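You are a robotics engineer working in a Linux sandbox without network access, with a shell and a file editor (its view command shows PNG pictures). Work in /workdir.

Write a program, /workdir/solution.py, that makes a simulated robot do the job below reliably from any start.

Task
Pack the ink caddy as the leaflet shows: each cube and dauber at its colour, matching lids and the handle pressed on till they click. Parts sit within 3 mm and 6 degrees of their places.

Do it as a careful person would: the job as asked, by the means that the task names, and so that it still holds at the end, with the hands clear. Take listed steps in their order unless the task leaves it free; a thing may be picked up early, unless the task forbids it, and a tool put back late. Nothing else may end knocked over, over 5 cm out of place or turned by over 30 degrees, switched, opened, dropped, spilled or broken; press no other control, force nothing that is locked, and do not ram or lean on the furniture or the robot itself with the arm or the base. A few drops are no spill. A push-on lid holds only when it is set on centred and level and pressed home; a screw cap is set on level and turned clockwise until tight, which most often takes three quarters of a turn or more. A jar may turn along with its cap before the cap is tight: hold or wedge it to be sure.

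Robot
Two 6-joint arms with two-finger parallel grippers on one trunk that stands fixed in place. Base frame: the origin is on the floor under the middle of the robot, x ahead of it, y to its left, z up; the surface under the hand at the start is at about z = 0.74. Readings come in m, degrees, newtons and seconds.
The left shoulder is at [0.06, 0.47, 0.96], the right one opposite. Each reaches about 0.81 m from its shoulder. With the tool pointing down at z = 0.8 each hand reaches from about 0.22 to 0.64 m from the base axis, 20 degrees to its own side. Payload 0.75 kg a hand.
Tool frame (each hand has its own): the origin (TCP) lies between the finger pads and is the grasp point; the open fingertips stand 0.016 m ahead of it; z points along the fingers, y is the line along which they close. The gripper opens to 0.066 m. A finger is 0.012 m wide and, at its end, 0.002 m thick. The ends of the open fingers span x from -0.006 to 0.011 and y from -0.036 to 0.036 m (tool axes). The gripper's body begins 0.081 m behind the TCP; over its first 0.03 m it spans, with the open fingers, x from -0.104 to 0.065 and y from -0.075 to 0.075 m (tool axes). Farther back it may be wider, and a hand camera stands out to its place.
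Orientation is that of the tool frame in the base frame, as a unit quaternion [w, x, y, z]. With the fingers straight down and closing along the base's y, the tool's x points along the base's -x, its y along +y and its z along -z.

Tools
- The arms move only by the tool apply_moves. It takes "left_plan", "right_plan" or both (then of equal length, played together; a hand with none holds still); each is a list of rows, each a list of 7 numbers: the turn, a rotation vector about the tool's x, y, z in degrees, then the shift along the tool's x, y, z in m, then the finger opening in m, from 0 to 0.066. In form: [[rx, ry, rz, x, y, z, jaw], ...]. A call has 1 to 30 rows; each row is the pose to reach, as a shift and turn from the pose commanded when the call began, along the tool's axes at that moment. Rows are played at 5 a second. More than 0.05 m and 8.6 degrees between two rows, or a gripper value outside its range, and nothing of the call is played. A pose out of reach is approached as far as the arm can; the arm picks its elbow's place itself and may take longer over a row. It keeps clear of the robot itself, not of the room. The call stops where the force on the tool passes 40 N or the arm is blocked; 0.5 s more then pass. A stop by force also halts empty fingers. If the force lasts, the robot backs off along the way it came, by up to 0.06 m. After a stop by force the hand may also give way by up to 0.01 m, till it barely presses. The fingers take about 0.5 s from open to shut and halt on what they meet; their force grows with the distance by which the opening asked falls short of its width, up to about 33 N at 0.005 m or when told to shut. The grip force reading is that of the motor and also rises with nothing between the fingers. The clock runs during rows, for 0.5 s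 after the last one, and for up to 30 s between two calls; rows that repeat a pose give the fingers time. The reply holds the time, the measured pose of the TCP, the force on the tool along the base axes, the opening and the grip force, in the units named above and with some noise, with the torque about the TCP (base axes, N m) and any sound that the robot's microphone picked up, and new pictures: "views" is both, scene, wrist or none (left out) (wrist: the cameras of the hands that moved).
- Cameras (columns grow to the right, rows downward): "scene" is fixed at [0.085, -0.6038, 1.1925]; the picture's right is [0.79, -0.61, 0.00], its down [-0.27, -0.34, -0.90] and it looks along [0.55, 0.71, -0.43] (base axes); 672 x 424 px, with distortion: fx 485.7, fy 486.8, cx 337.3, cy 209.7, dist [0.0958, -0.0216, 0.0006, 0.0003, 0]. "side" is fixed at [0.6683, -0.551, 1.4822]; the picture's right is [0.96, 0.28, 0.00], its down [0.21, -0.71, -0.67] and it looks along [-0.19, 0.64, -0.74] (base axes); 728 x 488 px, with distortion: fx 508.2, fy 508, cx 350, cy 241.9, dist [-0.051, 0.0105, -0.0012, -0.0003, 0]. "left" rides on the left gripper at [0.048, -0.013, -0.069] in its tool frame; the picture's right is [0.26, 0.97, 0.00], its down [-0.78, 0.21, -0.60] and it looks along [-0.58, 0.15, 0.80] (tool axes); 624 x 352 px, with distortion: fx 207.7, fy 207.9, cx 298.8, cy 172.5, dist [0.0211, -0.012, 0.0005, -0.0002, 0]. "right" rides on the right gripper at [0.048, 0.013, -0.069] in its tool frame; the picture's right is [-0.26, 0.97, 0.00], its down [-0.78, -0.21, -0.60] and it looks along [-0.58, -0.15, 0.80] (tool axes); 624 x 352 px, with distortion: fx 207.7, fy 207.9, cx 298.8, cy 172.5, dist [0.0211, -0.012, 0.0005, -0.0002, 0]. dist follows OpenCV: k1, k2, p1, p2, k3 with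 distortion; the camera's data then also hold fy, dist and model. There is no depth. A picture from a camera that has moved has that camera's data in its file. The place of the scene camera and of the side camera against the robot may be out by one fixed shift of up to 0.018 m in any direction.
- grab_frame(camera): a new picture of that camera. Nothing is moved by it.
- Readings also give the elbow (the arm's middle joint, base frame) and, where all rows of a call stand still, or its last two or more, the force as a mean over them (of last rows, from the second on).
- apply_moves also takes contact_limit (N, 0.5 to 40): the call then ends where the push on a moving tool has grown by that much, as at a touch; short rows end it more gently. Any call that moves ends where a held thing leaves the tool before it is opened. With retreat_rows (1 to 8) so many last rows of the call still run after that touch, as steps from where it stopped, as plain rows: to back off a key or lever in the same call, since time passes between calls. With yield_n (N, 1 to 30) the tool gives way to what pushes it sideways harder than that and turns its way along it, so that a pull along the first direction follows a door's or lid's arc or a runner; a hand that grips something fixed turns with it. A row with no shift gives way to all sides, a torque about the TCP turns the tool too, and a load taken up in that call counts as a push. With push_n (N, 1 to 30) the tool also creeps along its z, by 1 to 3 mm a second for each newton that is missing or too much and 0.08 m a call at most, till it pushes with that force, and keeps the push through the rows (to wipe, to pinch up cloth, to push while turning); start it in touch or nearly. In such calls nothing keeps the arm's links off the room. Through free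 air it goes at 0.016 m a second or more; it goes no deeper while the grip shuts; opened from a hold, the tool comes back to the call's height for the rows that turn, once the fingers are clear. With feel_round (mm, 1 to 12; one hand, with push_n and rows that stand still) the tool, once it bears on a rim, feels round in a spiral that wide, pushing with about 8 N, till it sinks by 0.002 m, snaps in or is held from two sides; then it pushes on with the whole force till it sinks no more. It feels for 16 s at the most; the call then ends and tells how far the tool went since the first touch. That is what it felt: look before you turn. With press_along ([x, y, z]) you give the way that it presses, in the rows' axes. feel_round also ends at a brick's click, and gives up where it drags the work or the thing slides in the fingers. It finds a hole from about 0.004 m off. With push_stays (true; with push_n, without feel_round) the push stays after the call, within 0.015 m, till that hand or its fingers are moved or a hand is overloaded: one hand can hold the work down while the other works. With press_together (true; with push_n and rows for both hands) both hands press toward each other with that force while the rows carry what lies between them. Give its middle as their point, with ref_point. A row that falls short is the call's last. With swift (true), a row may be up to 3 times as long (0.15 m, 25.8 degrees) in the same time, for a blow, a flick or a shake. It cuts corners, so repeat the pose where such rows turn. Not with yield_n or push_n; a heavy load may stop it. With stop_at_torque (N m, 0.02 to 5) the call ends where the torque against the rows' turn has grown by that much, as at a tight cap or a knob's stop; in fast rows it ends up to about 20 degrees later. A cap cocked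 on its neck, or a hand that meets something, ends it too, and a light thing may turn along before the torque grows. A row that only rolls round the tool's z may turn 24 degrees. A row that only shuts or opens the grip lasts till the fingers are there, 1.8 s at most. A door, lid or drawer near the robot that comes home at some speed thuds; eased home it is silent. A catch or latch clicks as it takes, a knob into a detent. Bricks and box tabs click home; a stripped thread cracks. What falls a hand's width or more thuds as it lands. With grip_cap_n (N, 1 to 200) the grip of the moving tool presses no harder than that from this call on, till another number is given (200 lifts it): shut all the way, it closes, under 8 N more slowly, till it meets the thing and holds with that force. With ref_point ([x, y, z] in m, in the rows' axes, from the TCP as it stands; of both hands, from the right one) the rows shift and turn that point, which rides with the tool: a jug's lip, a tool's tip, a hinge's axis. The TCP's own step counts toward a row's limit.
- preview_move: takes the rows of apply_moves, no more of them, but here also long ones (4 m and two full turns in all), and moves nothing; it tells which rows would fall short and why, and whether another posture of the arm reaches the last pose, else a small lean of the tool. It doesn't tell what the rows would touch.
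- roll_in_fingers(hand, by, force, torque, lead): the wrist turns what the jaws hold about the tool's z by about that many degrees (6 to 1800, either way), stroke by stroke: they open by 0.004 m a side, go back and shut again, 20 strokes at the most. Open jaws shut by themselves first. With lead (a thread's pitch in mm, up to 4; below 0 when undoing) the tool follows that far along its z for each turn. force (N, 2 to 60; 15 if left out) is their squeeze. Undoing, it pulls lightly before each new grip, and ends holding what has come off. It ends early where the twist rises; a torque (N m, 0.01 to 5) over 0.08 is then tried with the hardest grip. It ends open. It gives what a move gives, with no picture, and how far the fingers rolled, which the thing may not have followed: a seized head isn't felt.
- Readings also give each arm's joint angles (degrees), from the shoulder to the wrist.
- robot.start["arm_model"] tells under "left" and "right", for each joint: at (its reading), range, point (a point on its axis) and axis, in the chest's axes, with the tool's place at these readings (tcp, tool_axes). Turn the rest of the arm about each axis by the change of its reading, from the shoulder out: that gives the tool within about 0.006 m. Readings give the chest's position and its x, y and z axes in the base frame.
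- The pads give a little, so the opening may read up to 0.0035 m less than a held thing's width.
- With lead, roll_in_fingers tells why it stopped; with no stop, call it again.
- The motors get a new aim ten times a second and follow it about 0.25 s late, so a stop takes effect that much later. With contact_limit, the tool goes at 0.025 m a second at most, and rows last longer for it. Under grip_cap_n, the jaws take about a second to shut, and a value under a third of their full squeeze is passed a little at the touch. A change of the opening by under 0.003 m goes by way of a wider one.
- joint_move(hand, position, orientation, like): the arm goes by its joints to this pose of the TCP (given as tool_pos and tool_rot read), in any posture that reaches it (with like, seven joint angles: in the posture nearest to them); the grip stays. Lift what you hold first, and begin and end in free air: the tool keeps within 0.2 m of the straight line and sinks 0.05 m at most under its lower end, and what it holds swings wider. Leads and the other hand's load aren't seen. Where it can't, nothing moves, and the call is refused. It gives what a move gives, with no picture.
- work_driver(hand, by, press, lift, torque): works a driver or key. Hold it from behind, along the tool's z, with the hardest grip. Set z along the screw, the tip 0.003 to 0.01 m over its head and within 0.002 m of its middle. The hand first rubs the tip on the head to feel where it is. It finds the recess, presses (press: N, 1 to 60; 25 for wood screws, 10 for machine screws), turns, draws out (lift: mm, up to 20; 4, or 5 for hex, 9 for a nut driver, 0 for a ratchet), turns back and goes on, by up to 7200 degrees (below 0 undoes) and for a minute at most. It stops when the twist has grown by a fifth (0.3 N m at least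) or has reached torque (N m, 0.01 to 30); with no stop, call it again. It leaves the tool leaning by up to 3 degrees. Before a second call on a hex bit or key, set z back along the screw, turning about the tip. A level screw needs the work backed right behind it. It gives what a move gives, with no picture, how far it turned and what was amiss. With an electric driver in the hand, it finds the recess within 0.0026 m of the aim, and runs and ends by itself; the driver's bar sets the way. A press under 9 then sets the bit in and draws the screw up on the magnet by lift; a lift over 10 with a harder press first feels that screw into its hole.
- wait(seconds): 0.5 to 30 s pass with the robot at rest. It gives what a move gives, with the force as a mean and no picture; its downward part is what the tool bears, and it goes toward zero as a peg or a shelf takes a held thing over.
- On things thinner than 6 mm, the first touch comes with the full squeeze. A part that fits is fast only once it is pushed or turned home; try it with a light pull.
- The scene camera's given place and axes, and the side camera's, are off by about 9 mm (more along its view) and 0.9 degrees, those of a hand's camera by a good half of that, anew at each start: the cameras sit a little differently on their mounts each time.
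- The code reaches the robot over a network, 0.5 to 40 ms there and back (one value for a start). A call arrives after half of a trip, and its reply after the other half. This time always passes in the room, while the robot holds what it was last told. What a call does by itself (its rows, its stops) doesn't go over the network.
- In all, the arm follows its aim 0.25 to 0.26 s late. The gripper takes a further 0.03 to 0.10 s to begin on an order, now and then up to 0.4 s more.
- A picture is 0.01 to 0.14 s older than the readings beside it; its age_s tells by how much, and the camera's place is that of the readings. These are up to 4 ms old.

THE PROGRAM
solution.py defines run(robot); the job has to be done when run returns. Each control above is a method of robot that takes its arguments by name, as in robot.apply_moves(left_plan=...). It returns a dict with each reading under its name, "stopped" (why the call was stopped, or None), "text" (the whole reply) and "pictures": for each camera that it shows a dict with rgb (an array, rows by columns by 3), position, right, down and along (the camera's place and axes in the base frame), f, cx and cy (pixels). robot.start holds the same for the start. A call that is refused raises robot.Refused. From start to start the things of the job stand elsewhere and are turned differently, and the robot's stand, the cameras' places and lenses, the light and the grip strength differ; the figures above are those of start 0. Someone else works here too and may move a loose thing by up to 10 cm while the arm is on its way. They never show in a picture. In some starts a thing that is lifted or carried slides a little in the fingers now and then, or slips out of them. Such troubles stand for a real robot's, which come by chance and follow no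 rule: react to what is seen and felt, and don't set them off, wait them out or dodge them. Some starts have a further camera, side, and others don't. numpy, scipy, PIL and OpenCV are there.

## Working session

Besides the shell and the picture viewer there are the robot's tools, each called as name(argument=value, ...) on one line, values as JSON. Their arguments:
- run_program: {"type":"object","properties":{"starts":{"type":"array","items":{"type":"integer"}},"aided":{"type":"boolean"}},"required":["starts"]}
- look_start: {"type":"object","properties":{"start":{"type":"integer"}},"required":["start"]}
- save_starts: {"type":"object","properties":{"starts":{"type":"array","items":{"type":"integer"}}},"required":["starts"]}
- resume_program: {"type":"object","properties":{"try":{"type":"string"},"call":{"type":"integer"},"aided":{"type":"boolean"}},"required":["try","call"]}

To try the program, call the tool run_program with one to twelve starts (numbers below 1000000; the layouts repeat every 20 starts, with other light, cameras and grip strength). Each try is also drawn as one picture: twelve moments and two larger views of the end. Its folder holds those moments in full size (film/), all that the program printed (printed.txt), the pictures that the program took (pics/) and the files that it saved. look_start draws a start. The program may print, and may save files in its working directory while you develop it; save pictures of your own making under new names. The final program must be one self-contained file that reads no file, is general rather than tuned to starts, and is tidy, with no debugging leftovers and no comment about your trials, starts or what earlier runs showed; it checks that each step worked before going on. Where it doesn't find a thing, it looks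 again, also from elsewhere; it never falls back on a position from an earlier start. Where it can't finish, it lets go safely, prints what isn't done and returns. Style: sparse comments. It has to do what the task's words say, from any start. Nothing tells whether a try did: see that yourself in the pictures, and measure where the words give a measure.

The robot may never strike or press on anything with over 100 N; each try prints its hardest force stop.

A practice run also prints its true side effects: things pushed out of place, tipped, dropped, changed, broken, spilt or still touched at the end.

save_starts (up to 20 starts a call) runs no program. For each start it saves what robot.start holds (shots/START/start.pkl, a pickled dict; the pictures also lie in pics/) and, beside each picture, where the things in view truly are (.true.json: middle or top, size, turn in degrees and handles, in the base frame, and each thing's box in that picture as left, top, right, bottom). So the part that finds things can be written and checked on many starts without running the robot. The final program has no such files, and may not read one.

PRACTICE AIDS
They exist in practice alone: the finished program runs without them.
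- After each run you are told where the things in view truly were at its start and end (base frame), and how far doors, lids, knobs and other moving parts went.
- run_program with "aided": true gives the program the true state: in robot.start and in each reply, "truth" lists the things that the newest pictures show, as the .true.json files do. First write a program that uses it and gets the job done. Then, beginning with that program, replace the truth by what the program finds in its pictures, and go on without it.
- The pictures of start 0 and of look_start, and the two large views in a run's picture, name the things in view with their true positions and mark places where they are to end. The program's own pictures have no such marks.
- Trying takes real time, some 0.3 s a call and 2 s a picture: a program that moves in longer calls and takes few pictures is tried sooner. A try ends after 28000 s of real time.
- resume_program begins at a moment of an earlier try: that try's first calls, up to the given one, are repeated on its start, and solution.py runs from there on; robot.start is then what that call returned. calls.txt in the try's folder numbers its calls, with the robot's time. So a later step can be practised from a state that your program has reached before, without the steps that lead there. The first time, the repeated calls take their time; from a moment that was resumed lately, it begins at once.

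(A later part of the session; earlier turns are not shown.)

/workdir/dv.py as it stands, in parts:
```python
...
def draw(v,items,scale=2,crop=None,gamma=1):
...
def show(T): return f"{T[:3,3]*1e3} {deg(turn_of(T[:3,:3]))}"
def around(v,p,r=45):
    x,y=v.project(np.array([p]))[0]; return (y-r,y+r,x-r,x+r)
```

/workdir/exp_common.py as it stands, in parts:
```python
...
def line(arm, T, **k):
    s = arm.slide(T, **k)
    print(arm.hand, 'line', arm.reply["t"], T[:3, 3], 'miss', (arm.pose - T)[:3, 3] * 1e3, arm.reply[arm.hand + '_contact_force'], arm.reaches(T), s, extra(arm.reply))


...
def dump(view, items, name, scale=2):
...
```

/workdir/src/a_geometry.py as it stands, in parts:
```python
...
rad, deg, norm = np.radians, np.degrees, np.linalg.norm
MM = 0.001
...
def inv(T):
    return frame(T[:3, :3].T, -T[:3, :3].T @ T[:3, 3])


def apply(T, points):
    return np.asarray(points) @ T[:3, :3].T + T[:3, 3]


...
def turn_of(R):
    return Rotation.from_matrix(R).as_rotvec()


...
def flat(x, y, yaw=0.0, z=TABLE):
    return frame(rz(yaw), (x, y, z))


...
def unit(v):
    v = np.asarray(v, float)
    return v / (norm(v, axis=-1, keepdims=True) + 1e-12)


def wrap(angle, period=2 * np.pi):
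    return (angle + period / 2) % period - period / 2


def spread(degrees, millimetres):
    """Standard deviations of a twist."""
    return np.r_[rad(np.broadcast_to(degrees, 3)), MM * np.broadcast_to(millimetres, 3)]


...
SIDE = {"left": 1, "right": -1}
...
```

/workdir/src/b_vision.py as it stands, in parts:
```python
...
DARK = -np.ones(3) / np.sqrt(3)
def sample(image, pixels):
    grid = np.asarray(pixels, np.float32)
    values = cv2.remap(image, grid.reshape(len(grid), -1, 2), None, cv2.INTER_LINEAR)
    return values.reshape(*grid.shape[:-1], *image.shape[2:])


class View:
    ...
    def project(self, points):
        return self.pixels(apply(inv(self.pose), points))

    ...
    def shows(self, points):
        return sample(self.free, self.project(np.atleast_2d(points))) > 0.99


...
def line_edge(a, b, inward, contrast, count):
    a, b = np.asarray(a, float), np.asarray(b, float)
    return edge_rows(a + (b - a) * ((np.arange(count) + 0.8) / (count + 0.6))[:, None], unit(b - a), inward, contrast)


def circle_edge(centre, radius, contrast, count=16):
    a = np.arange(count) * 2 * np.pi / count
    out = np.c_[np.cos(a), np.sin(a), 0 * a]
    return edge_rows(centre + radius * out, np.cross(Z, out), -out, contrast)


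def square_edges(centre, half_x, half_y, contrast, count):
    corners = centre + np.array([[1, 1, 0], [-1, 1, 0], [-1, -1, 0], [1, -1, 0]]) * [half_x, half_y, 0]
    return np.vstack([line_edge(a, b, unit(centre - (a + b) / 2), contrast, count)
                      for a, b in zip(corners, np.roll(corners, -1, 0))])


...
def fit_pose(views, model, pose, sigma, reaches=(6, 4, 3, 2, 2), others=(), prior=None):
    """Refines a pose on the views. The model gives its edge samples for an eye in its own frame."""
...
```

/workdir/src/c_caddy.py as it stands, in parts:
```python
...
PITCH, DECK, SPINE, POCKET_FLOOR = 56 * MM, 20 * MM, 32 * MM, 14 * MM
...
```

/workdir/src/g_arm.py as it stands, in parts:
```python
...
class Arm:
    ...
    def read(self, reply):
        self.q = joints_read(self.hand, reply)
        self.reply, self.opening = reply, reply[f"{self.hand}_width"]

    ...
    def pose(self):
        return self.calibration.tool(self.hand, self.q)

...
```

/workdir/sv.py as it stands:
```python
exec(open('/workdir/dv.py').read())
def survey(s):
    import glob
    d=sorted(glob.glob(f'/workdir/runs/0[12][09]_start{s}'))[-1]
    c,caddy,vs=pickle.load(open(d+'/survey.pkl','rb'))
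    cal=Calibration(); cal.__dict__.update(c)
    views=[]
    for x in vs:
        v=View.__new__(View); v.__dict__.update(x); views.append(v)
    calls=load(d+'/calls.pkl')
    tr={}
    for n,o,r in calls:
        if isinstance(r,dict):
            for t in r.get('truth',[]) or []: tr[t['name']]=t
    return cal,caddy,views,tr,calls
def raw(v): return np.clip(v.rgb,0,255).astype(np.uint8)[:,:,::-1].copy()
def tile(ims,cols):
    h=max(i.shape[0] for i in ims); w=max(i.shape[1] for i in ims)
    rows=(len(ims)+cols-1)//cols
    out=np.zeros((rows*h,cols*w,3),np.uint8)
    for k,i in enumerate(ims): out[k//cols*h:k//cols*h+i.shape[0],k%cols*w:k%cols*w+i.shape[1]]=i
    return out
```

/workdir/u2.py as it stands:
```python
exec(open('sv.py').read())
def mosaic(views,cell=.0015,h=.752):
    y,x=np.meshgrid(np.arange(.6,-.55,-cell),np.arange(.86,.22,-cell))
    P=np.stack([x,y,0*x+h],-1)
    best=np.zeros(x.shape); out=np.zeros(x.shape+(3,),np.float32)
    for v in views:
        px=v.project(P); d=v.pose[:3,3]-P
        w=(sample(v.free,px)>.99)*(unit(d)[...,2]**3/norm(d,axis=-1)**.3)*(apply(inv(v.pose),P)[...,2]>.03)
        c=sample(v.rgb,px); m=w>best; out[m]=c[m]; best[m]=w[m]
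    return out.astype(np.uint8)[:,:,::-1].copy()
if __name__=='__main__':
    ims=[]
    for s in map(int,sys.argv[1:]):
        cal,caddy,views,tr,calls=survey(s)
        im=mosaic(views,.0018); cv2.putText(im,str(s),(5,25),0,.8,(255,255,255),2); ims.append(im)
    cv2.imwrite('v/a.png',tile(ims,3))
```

```bash
cd /workdir && cat >> sv.py <<'EOF'
def white_points():
    return np.array([[u*MM,s*v*MM,DECK] for u in(-88,-28,28,88) for v in (45,60,72) for s in (1,-1)]+[[u*MM,0,SPINE] for u in (-72,-28,28,72)])
def whites(views,caddy):
    W={}
    for h in SIDE:
        cs=[]
        for v in [v for v in views if v.hand==h][:2]:
            P=apply(caddy,white_points()); c=sample(v.rgb,v.project(P))[v.shows(P)]; cs.append(c)
        c=np.vstack(cs); lum=np.median(c.mean(1)); c=c[np.argsort(c.max(1))[:max(8,(c.max(1)<245).sum())]]
        W[h]=np.median(c/c.mean(1,keepdims=True),0)*lum
    return W
def hsv(v,W): return cv2.cvtColor((v.rgb/W[v.hand]).astype(np.float32),cv2.COLOR_RGB2HSV)
EOF
cat > u4.py <<'EOF'
exec(open('sv.py').read())
import matplotlib; matplotlib.use('Agg'); import matplotlib.pyplot as plt
D={}
def add(k,v,H,P):
    ok=v.shows(P)&(apply(inv(v.pose),P)[:,2]>.05)&(norm(P-v.pose[:3,3],axis=1)<.36)
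    px=v.project(P)[ok].round().astype(int)
    D.setdefault(k,[]).extend(H[px[:,1],px[:,0]])
for s in range(20,40):
    cal,caddy,views,tr,calls=survey(s); W=whites(views,caddy)
    for v in views[2:5]+views[7:]:
        H=hsv(v,W)
        for n,t in tr.items():
            c=np.array(t['centre'])+[.005,0,0]
            if t['tilt']>5: continue
            if 'cube' in n: add(n,v,H,c[None]+[0,0,.01])
            if 'dauber' in n:
                add(n,v,H,c[None]+[0,0,.018]); add('wood',v,H,c[None]+[0,0,-.005])
            if 'lid' in n:
                T=flat(c[0],c[1],rad(t['yaw']),c[2]+.005); add(n,v,H,apply(T,np.array([[1,1,0],[1,-1,0],[-1,1,0],[-1,-1,0]])*.011))
        add('table',v,H,np.array([[x,y,.74] for x in (.26,.3) for y in np.arange(-.4,.5,.1)]))
        add('mat',v,H,np.array([[.5,y,.749] for y in (-.3,-.25,.25,.35)]))
        add('cloth',v,H,np.array([[.76,y,.76] for y in (-.38,-.35,.44,.47)]))
fig,ax=plt.subplots(3,1,figsize=(16,14))
for k,d in D.items():
    d=np.array(d); c=k.split()[0]; c={'wood':'saddlebrown','table':'teal','mat':'gray','cloth':'pink','yellow':'gold'}.get(c,c)
    a=ax[0] if 'cube' in k else ax[1] if 'lid' in k else ax[2]
    for a in ([a] if k not in('table','mat') else ax[:1]): a.scatter((d[:,0]+40)%360-40,d[:,1],s=6,c=c)
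for a in ax: a.set_xlim(-40,320); a.set_ylim(0,1); a.grid()
plt.tight_layout(); plt.savefig('v/a.png',dpi=90)
for k,d in D.items(): print(k,np.percentile(np.array(d)[:,2],[5,50,95]))
EOF
python u4.py
```

```text
Traceback (most recent call last):
  File "/workdir/u4.py", line 2, in <module>
    import matplotlib; matplotlib.use('Agg'); import matplotlib.pyplot as plt
    ^^^^^^^^^^^^^^^^^
ModuleNotFoundError: No module named 'matplotlib'
```

View /workdir/v/a.png

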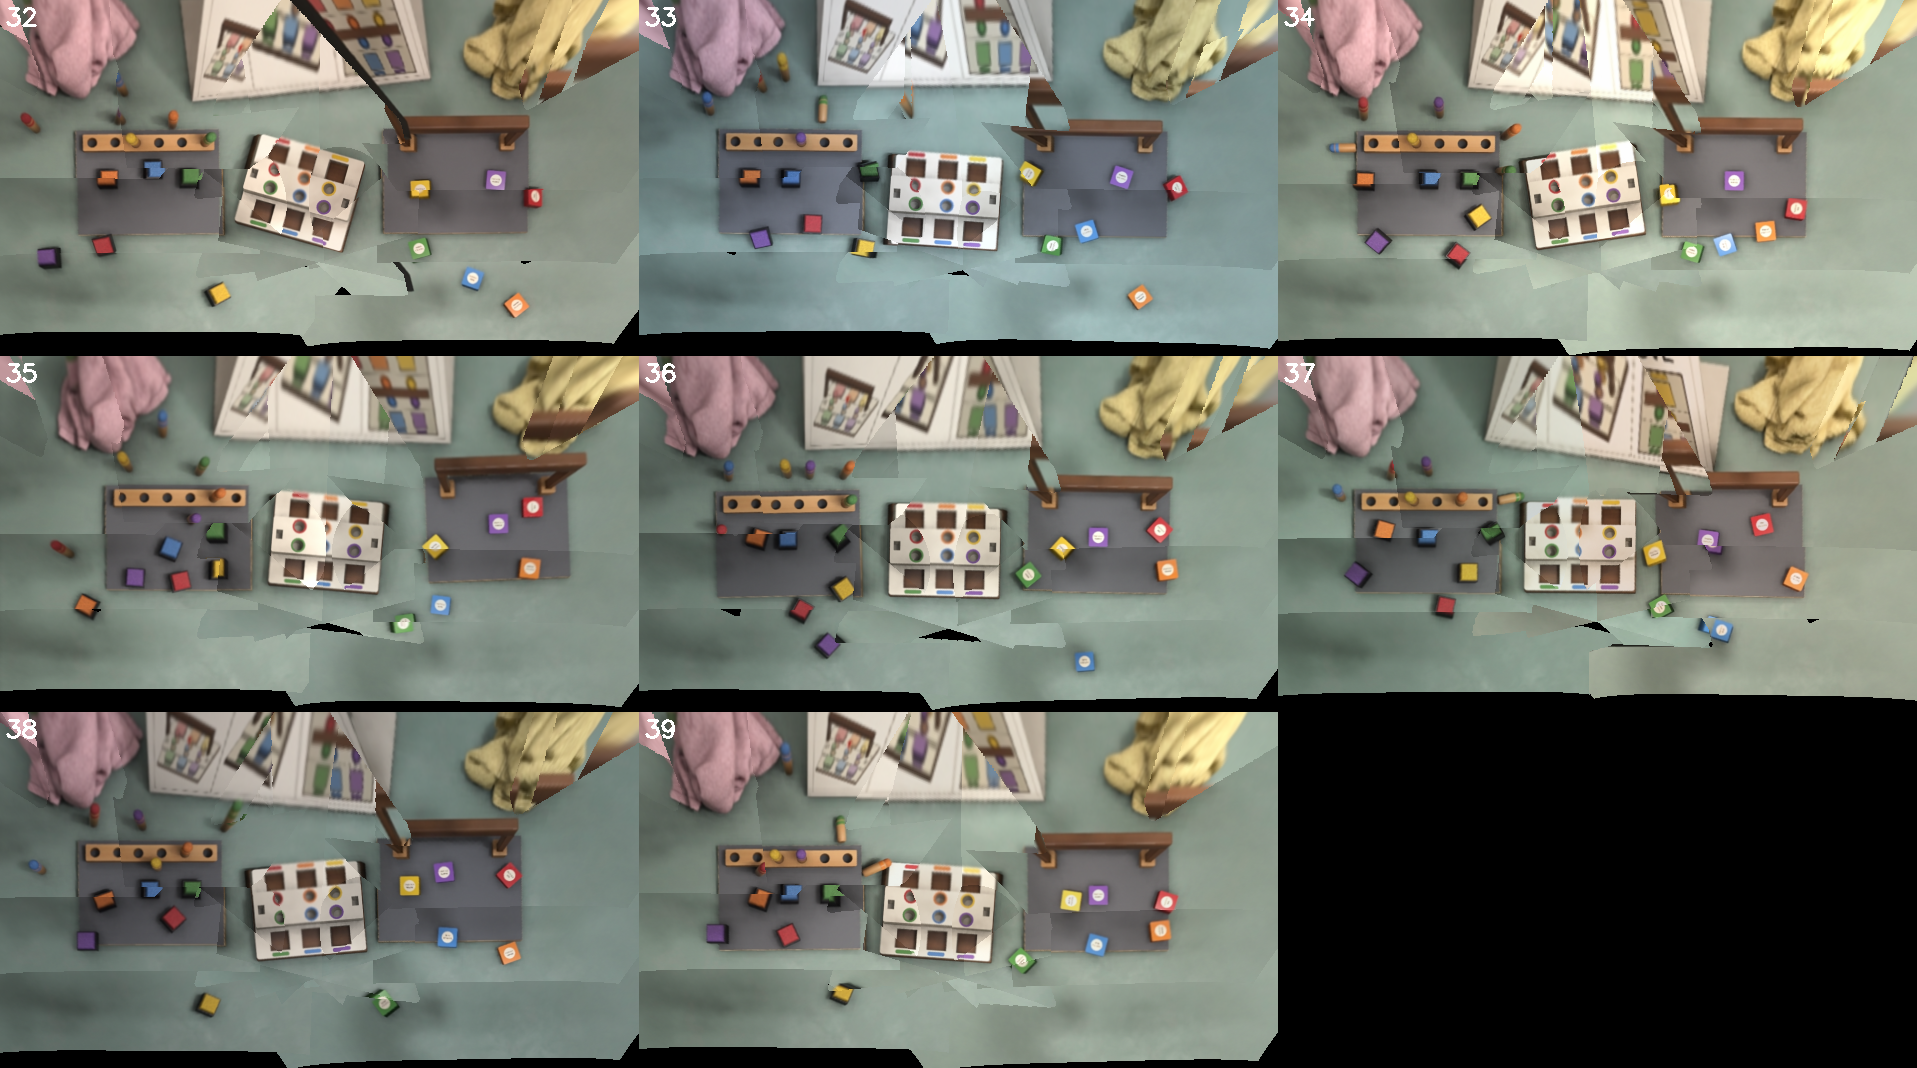

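```bash
cd /workdir && python - <<'EOF'
s=open('u4.py').read()
s=s.replace("import matplotlib; matplotlib.use('Agg'); import matplotlib.pyplot as plt\n","")
s=s[:s.index("fig,ax")]+'''
im=np.full((3*340,1440,3),255,np.uint8)
COL=dict(red=(0,0,220),orange=(0,130,255),yellow=(0,200,220),green=(0,170,0),blue=(230,90,0),purple=(200,0,150),wood=(20,50,90),table=(140,140,0),mat=(120,120,120),cloth=(200,150,255))
for r in range(3):
    for h in range(-40,320,20): cv2.line(im,((h+40)*4,r*340),((h+40)*4,r*340+320),(225,225,225)); cv2.putText(im,str(h),((h+40)*4,r*340+335),0,.4,(0,0,0))
    for t in range(11): cv2.line(im,(0,r*340+t*32),(1440,r*340+t*32),(225,225,225))
for k,d in D.items():
    r=0 if 'cube' in k or k in('table','mat') else 1 if 'lid' in k else 2
    for h,s,v in d: cv2.circle(im,(int((h+40)%360*4),int(r*340+320*(1-s))),1,COL[k.split()[0]],-1)
cv2.imwrite('v/a.png',im)
for k,d in D.items(): print(k,np.percentile(np.array(d)[:,2],[5,50,95]),end='; ')
'''
open('u4.py','w').write(s)
EOF
python u4.py
```

```text
red dauber [0.38 0.52 0.67]; wood [0.28 0.42 0.74]; orange ink cube [0.61 0.79 0.94]; orange dauber [0.46 0.75 0.91]; yellow ink cube [0.82 0.91 1.06]; yellow dauber [0.42 0.7  0.92]; green ink cube [0.55 0.61 0.7 ]; blue ink cube [0.67 0.79 0.9 ]; blue dauber [0.34 0.56 0.73]; red lid [0.43 0.85 1.09]; green lid [0.61 0.63 0.72]; table [0.59 0.72 0.88]; mat [0.39 0.49 0.63]; cloth [0.47 0.81 0.93]; red ink cube [0.61 0.69 0.86]; green dauber [0.3  0.51 0.69]; purple dauber [0.38 0.6  0.7 ]; orange lid [0.49 0.99 1.13]; yellow lid [0.44 0.98 1.12]; purple ink cube [0.48 0.61 0.67]; 
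```

View /workdir/v/a.png

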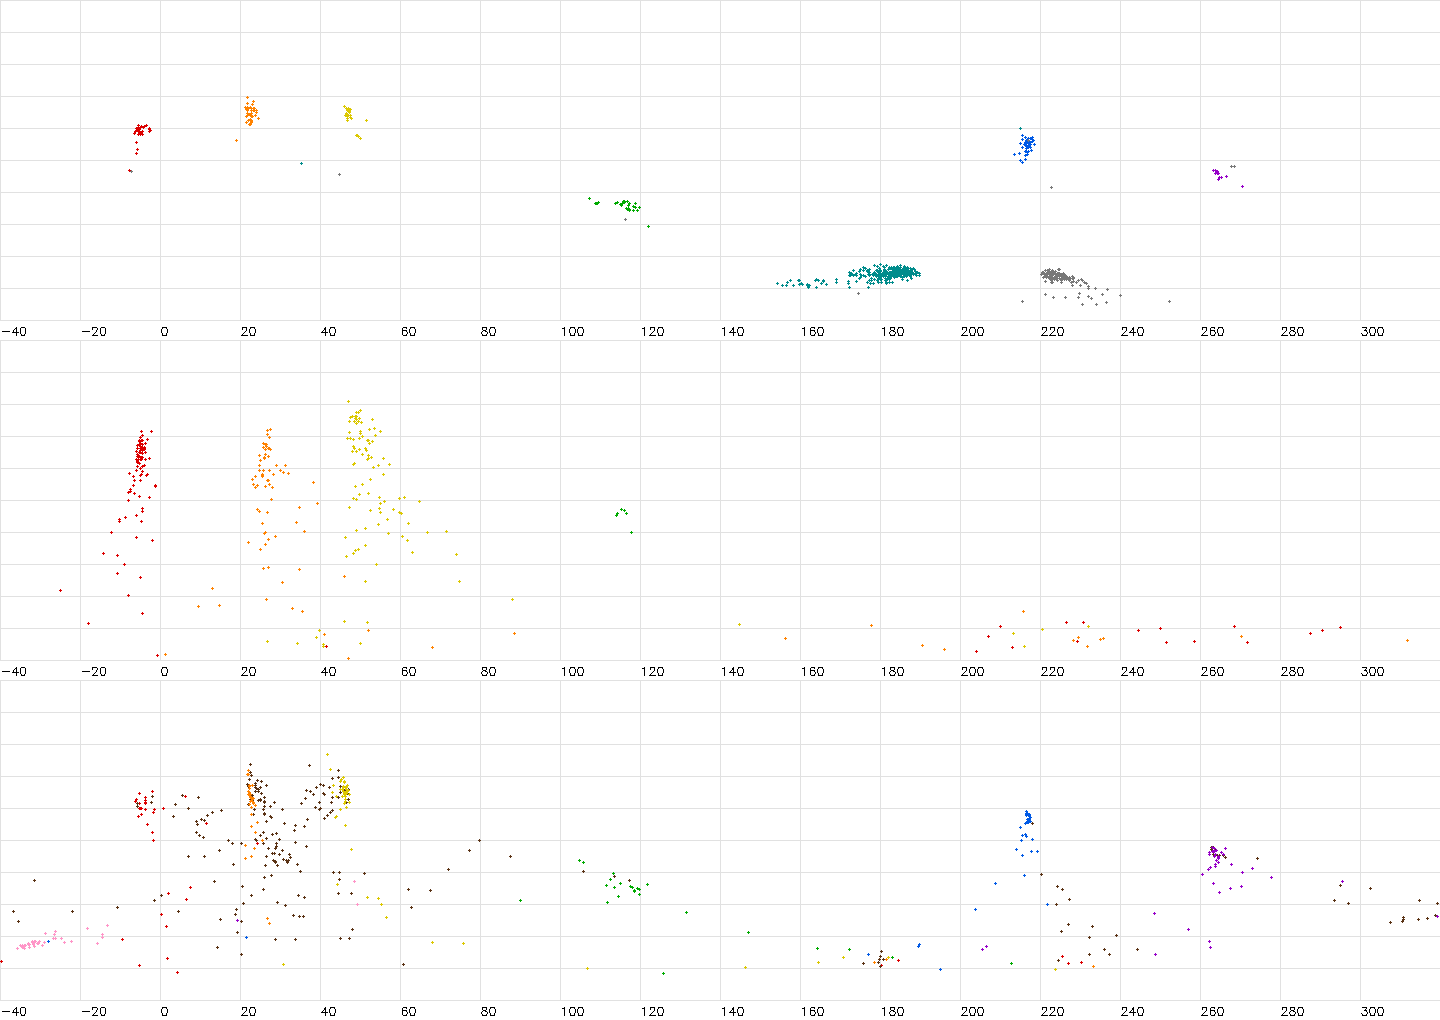

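```bash
cd /workdir
cat > u5.py <<'EOF'
exec(open('sv.py').read())
R=[]
for s in range(20,40):
    cal,caddy,views,tr,calls=survey(s)
    R.append((s,[round(float(np.percentile(abs(cv2.Laplacian(views[k].rgb.mean(2),-1)),99.5)),1) for k in (1,6)]))
print(R)
EOF
python u5.py
```

```text
[(20, [50.3, 54.1]), (21, [67.6, 31.0]), (22, [38.7, 31.4]), (23, [77.3, 84.3]), (24, [79.8, 53.2]), (25, [45.6, 56.9]), (26, [59.3, 34.3]), (27, [61.4, 59.0]), (28, [57.8, 68.3]), (29, [60.2, 33.8]), (30, [64.8, 57.7]), (31, [67.1, 70.8]), (32, [47.4, 47.4]), (33, [67.5, 53.8]), (34, [68.0, 72.7]), (35, [32.2, 34.7]), (36, [43.4, 38.2]), (37, [63.9, 35.9]), (38, [48.8, 33.2]), (39, [36.3, 49.1])]
```

```bash
cd /workdir && cat > u6.py <<'EOF'
exec(open('sv.py').read())
cal,caddy,views,tr,calls=survey(23)
ims=[cv2.resize(raw(views[k])[:260,100:560],None,fx=2,fy=2,interpolation=cv2.INTER_CUBIC) for k in (0,2,3,5,7,9)]
cv2.imwrite('v/a.png',tile(ims,2))
EOF
python u6.py
```

```text
(no output)
```

View /workdir/v/a.png

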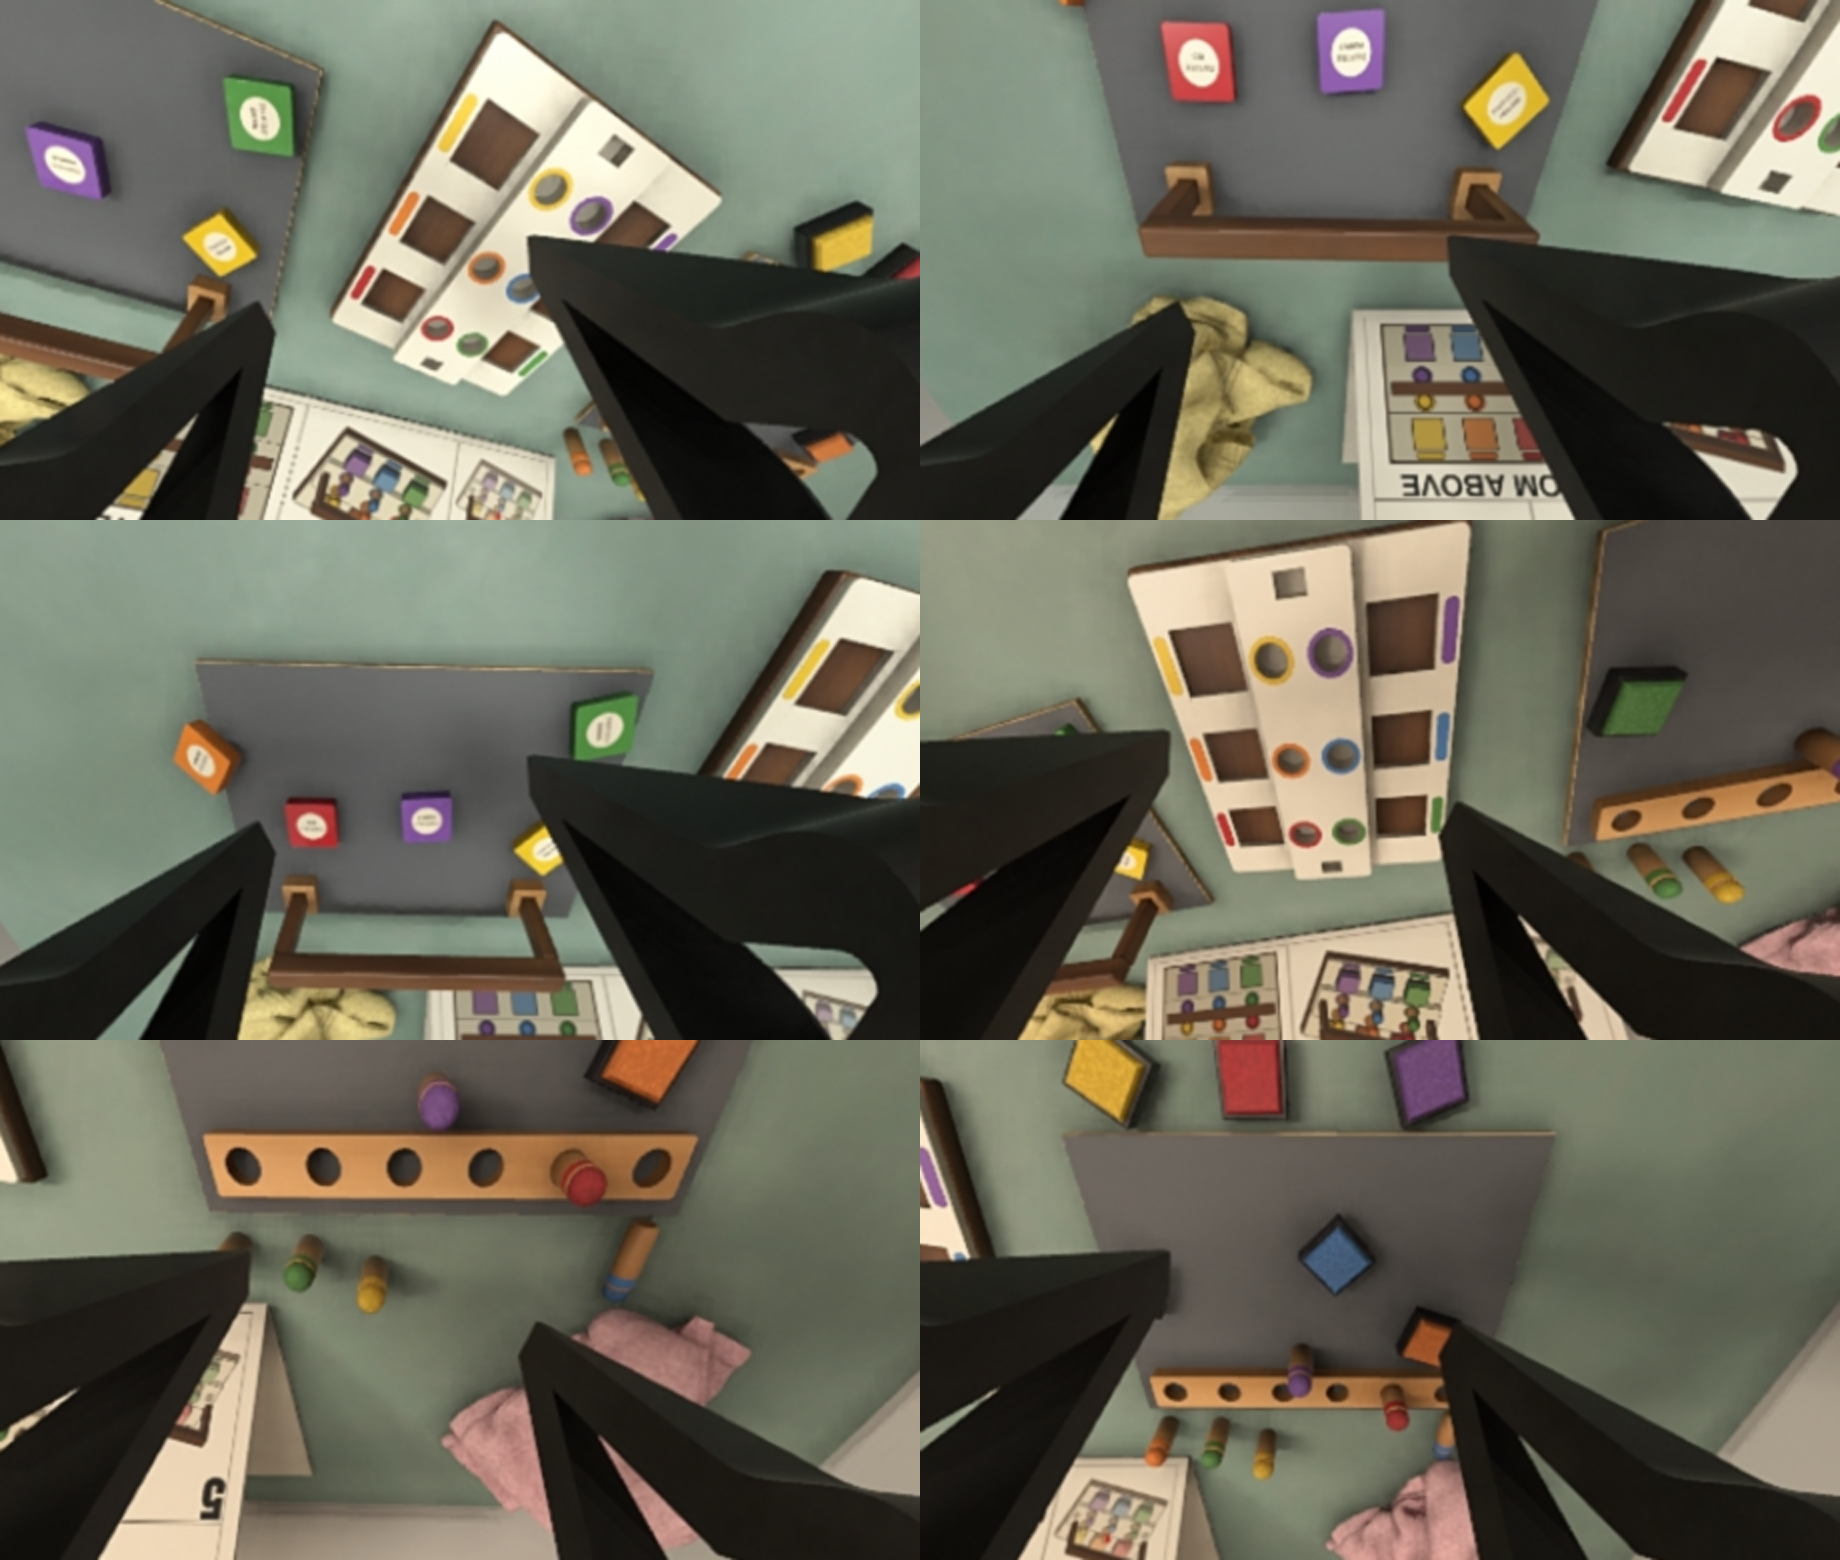

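```bash
cd /workdir && cat > u7.py <<'EOF'
exec(open('sv.py').read())
def member(H,hue,dh,lo,hi):
    return (abs(wrap(H[...,0]-hue,360))<dh)*(H[...,1]>lo)*(H[...,1]<hi)*(H[...,2]>.2)
def seek_mats(views,W):
    cell=4*MM; x,y=np.meshgrid(np.arange(.2,.8,cell),np.arange(-.6,.7,cell)); P=np.stack([x,y,0*x+.749],-1)
    tot=0*x; n=0*x
    for v in views:
        H=hsv(v,W); m=(member(H,230,25,.05,.25)*1.-member(H,175,25,.07,.3)).astype(np.float32); px=v.project(P)
        ok=sample(v.free,px)>.99; tot+=sample(m,px)*ok; n+=ok
    im=(tot/(n+.5)).astype(np.float32)
    a,b=np.meshgrid(*[np.arange(-45,46)*cell]*2); G={1:[],-1:[]}
    for yaw in rad(np.arange(-30,31,2)):
        u,v=abs(a*np.cos(yaw)+b*np.sin(yaw))-.093,abs(b*np.cos(yaw)-a*np.sin(yaw))-.13; d=np.maximum(u,v)
        sc=cv2.filter2D(im,-1,(-np.sign(d)*(abs(d)<.02)).astype(np.float32),borderType=0)
        for s in G:
            q=sc*(s*y>0); k=np.unravel_index(q.argmax(),q.shape); G[s].append((q[k],flat(x[k],y[k],yaw)))
    return [max(G[s],key=lambda g:g[0])[1] for s in (1,-1)]
LIGHT=unit([1,.5,0])
def left(p):
    hx,hy,rx_,rw,rl,rz_,r=np.array(p)*MM
    E=np.vstack([square_edges(9*MM*Z,hx,hy,DARK,25),square_edges(np.array([rx_,0,rz_]),rw,rl,LIGHT,14)]+[circle_edge(np.array([rx_,y,rz_]),r,DARK,10) for y in np.arange(-.1,.11,.04)])
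    return lambda eye:E
def right(p):
    hx,hy,sx,sw,sl,sz=np.array(p)*MM
    E=np.vstack([square_edges(9*MM*Z,hx,hy,DARK,25)]+[square_edges(np.array([sx,y,sz]),sw,sl,LIGHT,5) for y in (-.087,.087)])
    return lambda eye:E
data={1:[],-1:[]}
for s in (23,24,27,28,31,34,30,33):
    cal,caddy,views,tr,calls=survey(s); W=whites(views,caddy)
    for side,T in zip((1,-1),seek_mats(views,W)):
        print(s,show(T),end='; ')
        for k in ((7,8,9,10) if side>0 else (2,3,4)): data[side].append([views[k],T])
pickle.dump({s:[(v.__dict__,T) for v,T in d] for s,d in data.items()},open('v/mats.pkl','wb'))
for side,f,p in ((1,left,[93,130,72,15,118,21,8.5]),(-1,right,[93,130,72,13,11.6,24])):
    p=np.array(p,float)
    for d in data[side]: d[1]=fit_pose([d[0]],f(p),d[1],spread(1,6),(10,8,6,4,3)).pose
    for step,reach in ((2,(5,4)),(1,(3,3)),(.5,(2,2)),(.25,(2,2))):
        def score(p): return sum(fit_pose([v],f(p),T,spread(1,6),reach).count for v,T in data[side])
        best=score(p)
        for it in range(2):
          for k in range(len(p)):
            for sg in (1,-1):
                while True:
                    q=p.copy(); q[k]+=sg*step; sc=score(q)
                    if sc>best: p,best=q,sc
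                    else: break
          for d in data[side]: d[1]=fit_pose([d[0]],f(p),d[1],spread(1,6),reach).pose
        print(side,p,best)
    print(np.array([[*(T[:3,3]-[0,0,.74])*1e3,*deg(turn_of(T[:3,:3])),fit_pose([v],f(p),T,spread(1,6),(2,)).share] for v,T in data[side][:9]]))
EOF
time python u7.py
```

```text
23 [536. 324. 740.] [0. 0. 0.]; 23 [ 528. -224.  740.] [0. 0. 0.]; 24 [524. 332. 740.] [0. 0. 0.]; 24 [ 552. -248.  740.] [ 0.  0. -6.]; 27 [536. 332. 740.] [0. 0. 0.]; 27 [ 540. -212.  740.] [ 0.  0. -2.]; 28 [524. 324. 740.] [0. 0. 2.]; 28 [ 564. -216.  740.] [0. 0. 6.]; 31 [536. 328. 740.] [0. 0. 0.]; 31 [ 528. -220.  740.] [0. 0. 0.]; 34 [532. 328. 740.] [0. 0. 0.]; 34 [ 528. -220.  740.] [0. 0. 0.]; 30 [536. 276. 740.] [0. 0. 0.]; 30 [ 528. -272.  740.] [0. 0. 0.]; 33 [536. 328. 740.] [0. 0. 0.]; 33 [ 528. -220.  740.] [0. 0. 0.]; 1 [ 91.  130.   70.   15.  116.   23.    8.5] 3763.7048465370076
1 [ 91.  130.   70.   14.  116.   22.    8.5] 4094.5926750022772
1 [ 91.5 130.   70.   14.  116.   22.    8.5] 4099.485606219999
1 [ 91.25 129.5   70.    14.   116.    21.25   8.5 ] 4119.4185830383885
[[533.91 323.92   0.66   0.36   0.48  -0.58   0.87]
 [534.04 324.52  -0.69   0.5   -0.01  -0.59   0.76]
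 [533.13 324.15  -0.38   0.21  -0.32  -0.75   0.76]
 [533.48 324.19  -0.72   0.16  -0.19  -0.64   0.78]
 [523.05 333.82   0.63   0.17   0.84  -0.12   0.81]
 [522.07 333.26  -0.26   0.16  -0.07  -0.12   0.7 ]
 [520.04 333.62   1.87   0.6   -1.21   0.14   0.64]
 [522.65 332.51  -0.42   0.12  -0.04  -0.22   0.81]
 [531.82 332.17  -1.23   0.19   0.46   0.21   0.87]]
-1 [ 97.  130.   68.   13.   11.6  24. ] 1816.6752244626475
-1 [ 97.  130.   67.   14.   12.6  25. ] 1869.1644231774576
-1 [ 97.  130.   67.5  14.   12.1  24.5] 1900.5298403099196
-1 [ 97.   130.    67.75  13.75  12.1   24.5 ] 1900.9832280513408
[[ 530.45 -226.59   -1.03    0.31   -0.26   -0.64    0.79]
 [ 528.04 -227.69   -2.39    0.13    0.81   -0.53    0.77]
 [ 527.3  -226.98   -2.1    -0.2    -0.8    -0.88    0.81]
 [ 551.45 -249.8    -0.26    0.45   -0.3    -7.31    0.61]
 [ 553.48 -249.03    0.45    0.51   -0.18   -7.16    0.87]
 [ 550.31 -247.41    3.19   -0.33   -0.71   -7.58    0.82]
 [ 540.87 -214.53   -3.07    0.38   -0.32   -2.27    0.63]
 [ 540.44 -214.11   -2.84    0.04    0.14   -2.39    0.79]
 [ 538.35 -213.38   -1.74   -0.37   -1.03   -2.79    0.79]]
real	0m59.027s
user	0m58.115s
sys	0m1.160s
```

```bash
cd /workdir
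cat > u8.py <<'EOF'
exec(open('sv.py').read())
ims=[]
for s,k in ((23,7),(20,7),(39,7),(35,7),(22,7),(31,7)):
    cal,caddy,views,tr,calls=survey(s); W=whites(views,caddy); v=views[k]; H=hsv(v,W)
    c=around(v,np.array(tr['orange dauber']['centre'])+[.005,0,0],45); c=[max(0,int(x)) for x in c]
    cr=lambda a: cv2.resize(a[c[0]:c[0]+90,c[2]:c[2]+90],None,fx=3.3,fy=3.3,interpolation=cv2.INTER_NEAREST)
    ims.append([cr(raw(v)),cr(cv2.applyColorMap(np.clip((wrap(H[...,0],360)-15)/20*255,0,255).astype(np.uint8),cv2.COLORMAP_JET)),cr(cv2.applyColorMap(np.clip((H[...,1]-.35)/.4*255,0,255).astype(np.uint8),cv2.COLORMAP_JET))])
cv2.imwrite('v/a.png',tile([i[j] for j in range(3) for i in ims],6))
EOF
python u8.py
```

```text
(no output)
```

View /workdir/v/a.png

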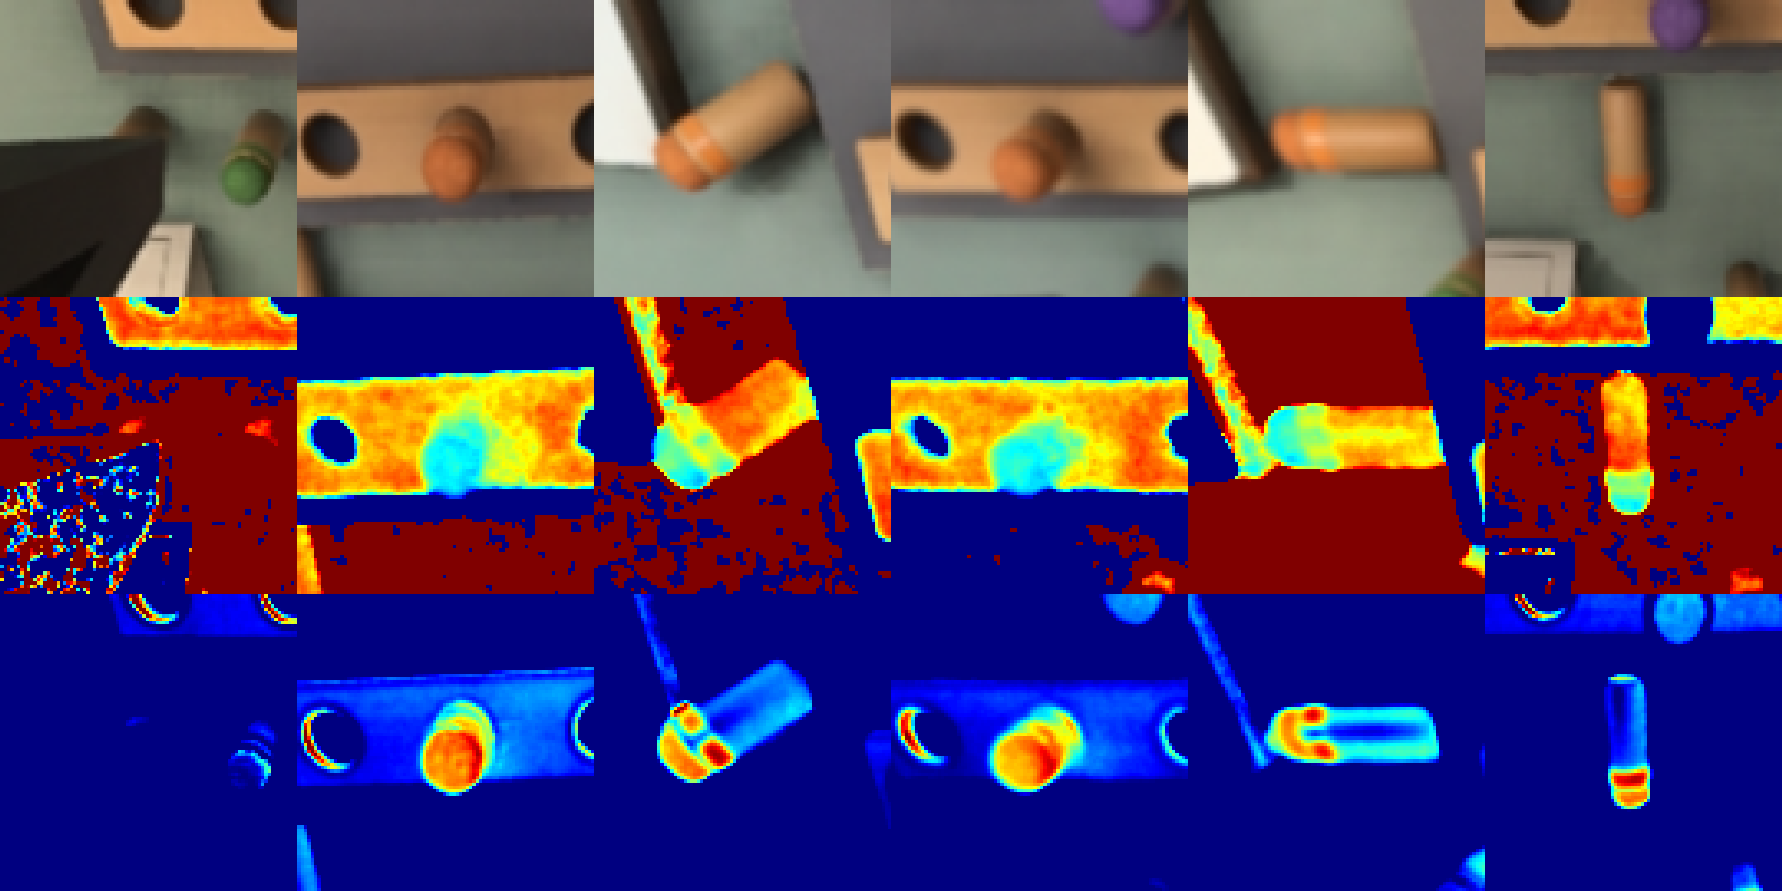

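```bash
cd /workdir && cat > u9.py <<'EOF'
exec(open('sv.py').read())
def member(H,hue,dh,lo,hi):
    return (abs(wrap(H[...,0]-hue,360))<dh)*(H[...,1]>lo)*(H[...,1]<hi)*(H[...,2]>.2)
def seek(views,W):
    cell=4*MM; x,y=np.meshgrid(np.arange(.5,.9,cell),np.arange(-.6,.7,cell)); P=np.stack([x,y,0*x+.74],-1)
    tot=0*x; n=0*x; tab=0*x
    for v in views:
        H=hsv(v,W); t=member(H,175,25,.07,.3); m=(((H[...,1]<.12)&(H[...,2]>.5)&~t)*1.-t).astype(np.float32); px=v.project(P)
        ok=sample(v.free,px)>.99; tot+=sample(m,px)*ok; n+=ok
    im=(tot/(n+.5)).astype(np.float32)
    a,b=np.meshgrid(*[np.arange(-60,61)*cell]*2); G=[]
    for yaw in rad(np.arange(-30,31,1.5)):
        u,v=a*np.cos(yaw)+b*np.sin(yaw),abs(b*np.cos(yaw)-a*np.sin(yaw))-.21; d=np.maximum(-u,v)
        sc=cv2.filter2D(im,-1,(-np.sign(d)*(abs(u)<.016)*(v<.016)).astype(np.float32),borderType=0)
        k=np.unravel_index(sc.argmax(),sc.shape); G.append((sc[k],flat(x[k],y[k],yaw)))
    return max(G,key=lambda g:g[0])
def model(p):
    w,a,l=p[0]*MM,rad(p[1]/2),p[2]*MM; up=np.array([np.sin(a),0,np.cos(a)]); 
    E=np.vstack([line_edge(-w*Y,w*Y,up,-DARK,60)]+[line_edge(s*w*Y,s*w*Y+up*l,-s*Y,-DARK,30) for s in (1,-1)]+[line_edge(l*up-w*Y,l*up+w*Y,-up,-DARK,30)])
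    return lambda eye:E
data=[]
for s in range(20,40):
    cal,caddy,views,tr,calls=survey(s); W=whites(views,caddy); sc,T=seek(views,W); print(s,int(sc),show(T),end='; ')
    if s in(23,24,27,28,31,34): data.append([views,T])
best=None
for a in range(40,90,4):
  for w in (205,210):
    p=[w,a,250]; sc=sum(fit_pose(vs,model(p),T,spread([.1,.1,2],[6,6,.5]),(8,5,3,2)).count for vs,T in data[:3]); print(p,int(sc),end=' ')
    if best is None or sc>best[0]: best=sc,p
p=best[1]; ims=[]
for vs,T in data[:2]:
    f=fit_pose(vs,model(p),T,spread([.1,.1,2],[6,6,.5]),(8,5,3,2)); print(show(f.pose))
    ims+=[draw(vs[k],[(model(p),f.pose)],1) for k in (0,3,5,7,9,10)]
cv2.imwrite('v/a.png',tile(ims,3))
EOF
time python u9.py
```

```text
20 642 [668. 108. 740.] [ 0.   0.  -1.5]; 21 665 [724.  40. 740.] [ 0.   0.  -1.5]; 22 632 [680.  92. 740.] [0.  0.  1.5]; 23 575 [692.   0. 740.] [0.  0.  1.5]; 24 585 [700.  84. 740.] [0.  0.  4.5]; 25 637 [712.  -8. 740.] [0.  0.  4.5]; 26 585 [684. -60. 740.] [0.  0.  1.5]; 27 685 [700.  32. 740.] [ 0.   0.  -4.5]; 28 662 [720.  48. 740.] [0. 0. 3.]; 29 665 [688.  80. 740.] [ 0.  0. -6.]; 30 662 [708.  64. 740.] [ 0.  0. -3.]; 31 578 [688.  56. 740.] [ 0.  0. -3.]; 32 610 [712.  40. 740.] [0. 0. 6.]; 33 613 [720.  64. 740.] [0.  0.  1.5]; 34 608 [700.  52. 740.] [ 0.   0.  -4.5]; 35 664 [720.   0. 740.] [ 0.   0.  -1.5]; 36 623 [704.  92. 740.] [0.  0.  1.5]; 37 543 [684.  24. 740.] [ 0.  0. -9.]; 38 615 [712. 132. 740.] [ 0.  0. -6.]; 39 654 [716.  92. 740.] [ 0.   0.  -1.5]; [205, 40, 250] 884 [210, 40, 250] 947 [205, 44, 250] 933 [210, 44, 250] 973 [205, 48, 250] 911 [210, 48, 250] 1016 [205, 52, 250] 1003 [210, 52, 250] 1088 [205, 56, 250] 1097 [210, 56, 250] 1145 [205, 60, 250] 1061 [210, 60, 250] 1011 [205, 64, 250] 940 [210, 64, 250] 971 [205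, 68, 250] 944 [210, 68, 250] 929 [205, 72, 250] 943 [210, 72, 250] 910 [205, 76, 250] 938 [210, 76, 250] 892 [205, 80, 250] 937 [210, 80, 250] 893 [205, 84, 250] 944 [210, 84, 250] 890 [205, 88, 250] 952 [210, 88, 250] 889 [694.87   0.23 741.63] [ 0.03 -0.06  0.3 ]
[699.78  87.27 741.76] [-0.05 -0.11  4.17]
real	0m25.022s
user	0m22.589s
sys	0m1.735s
```

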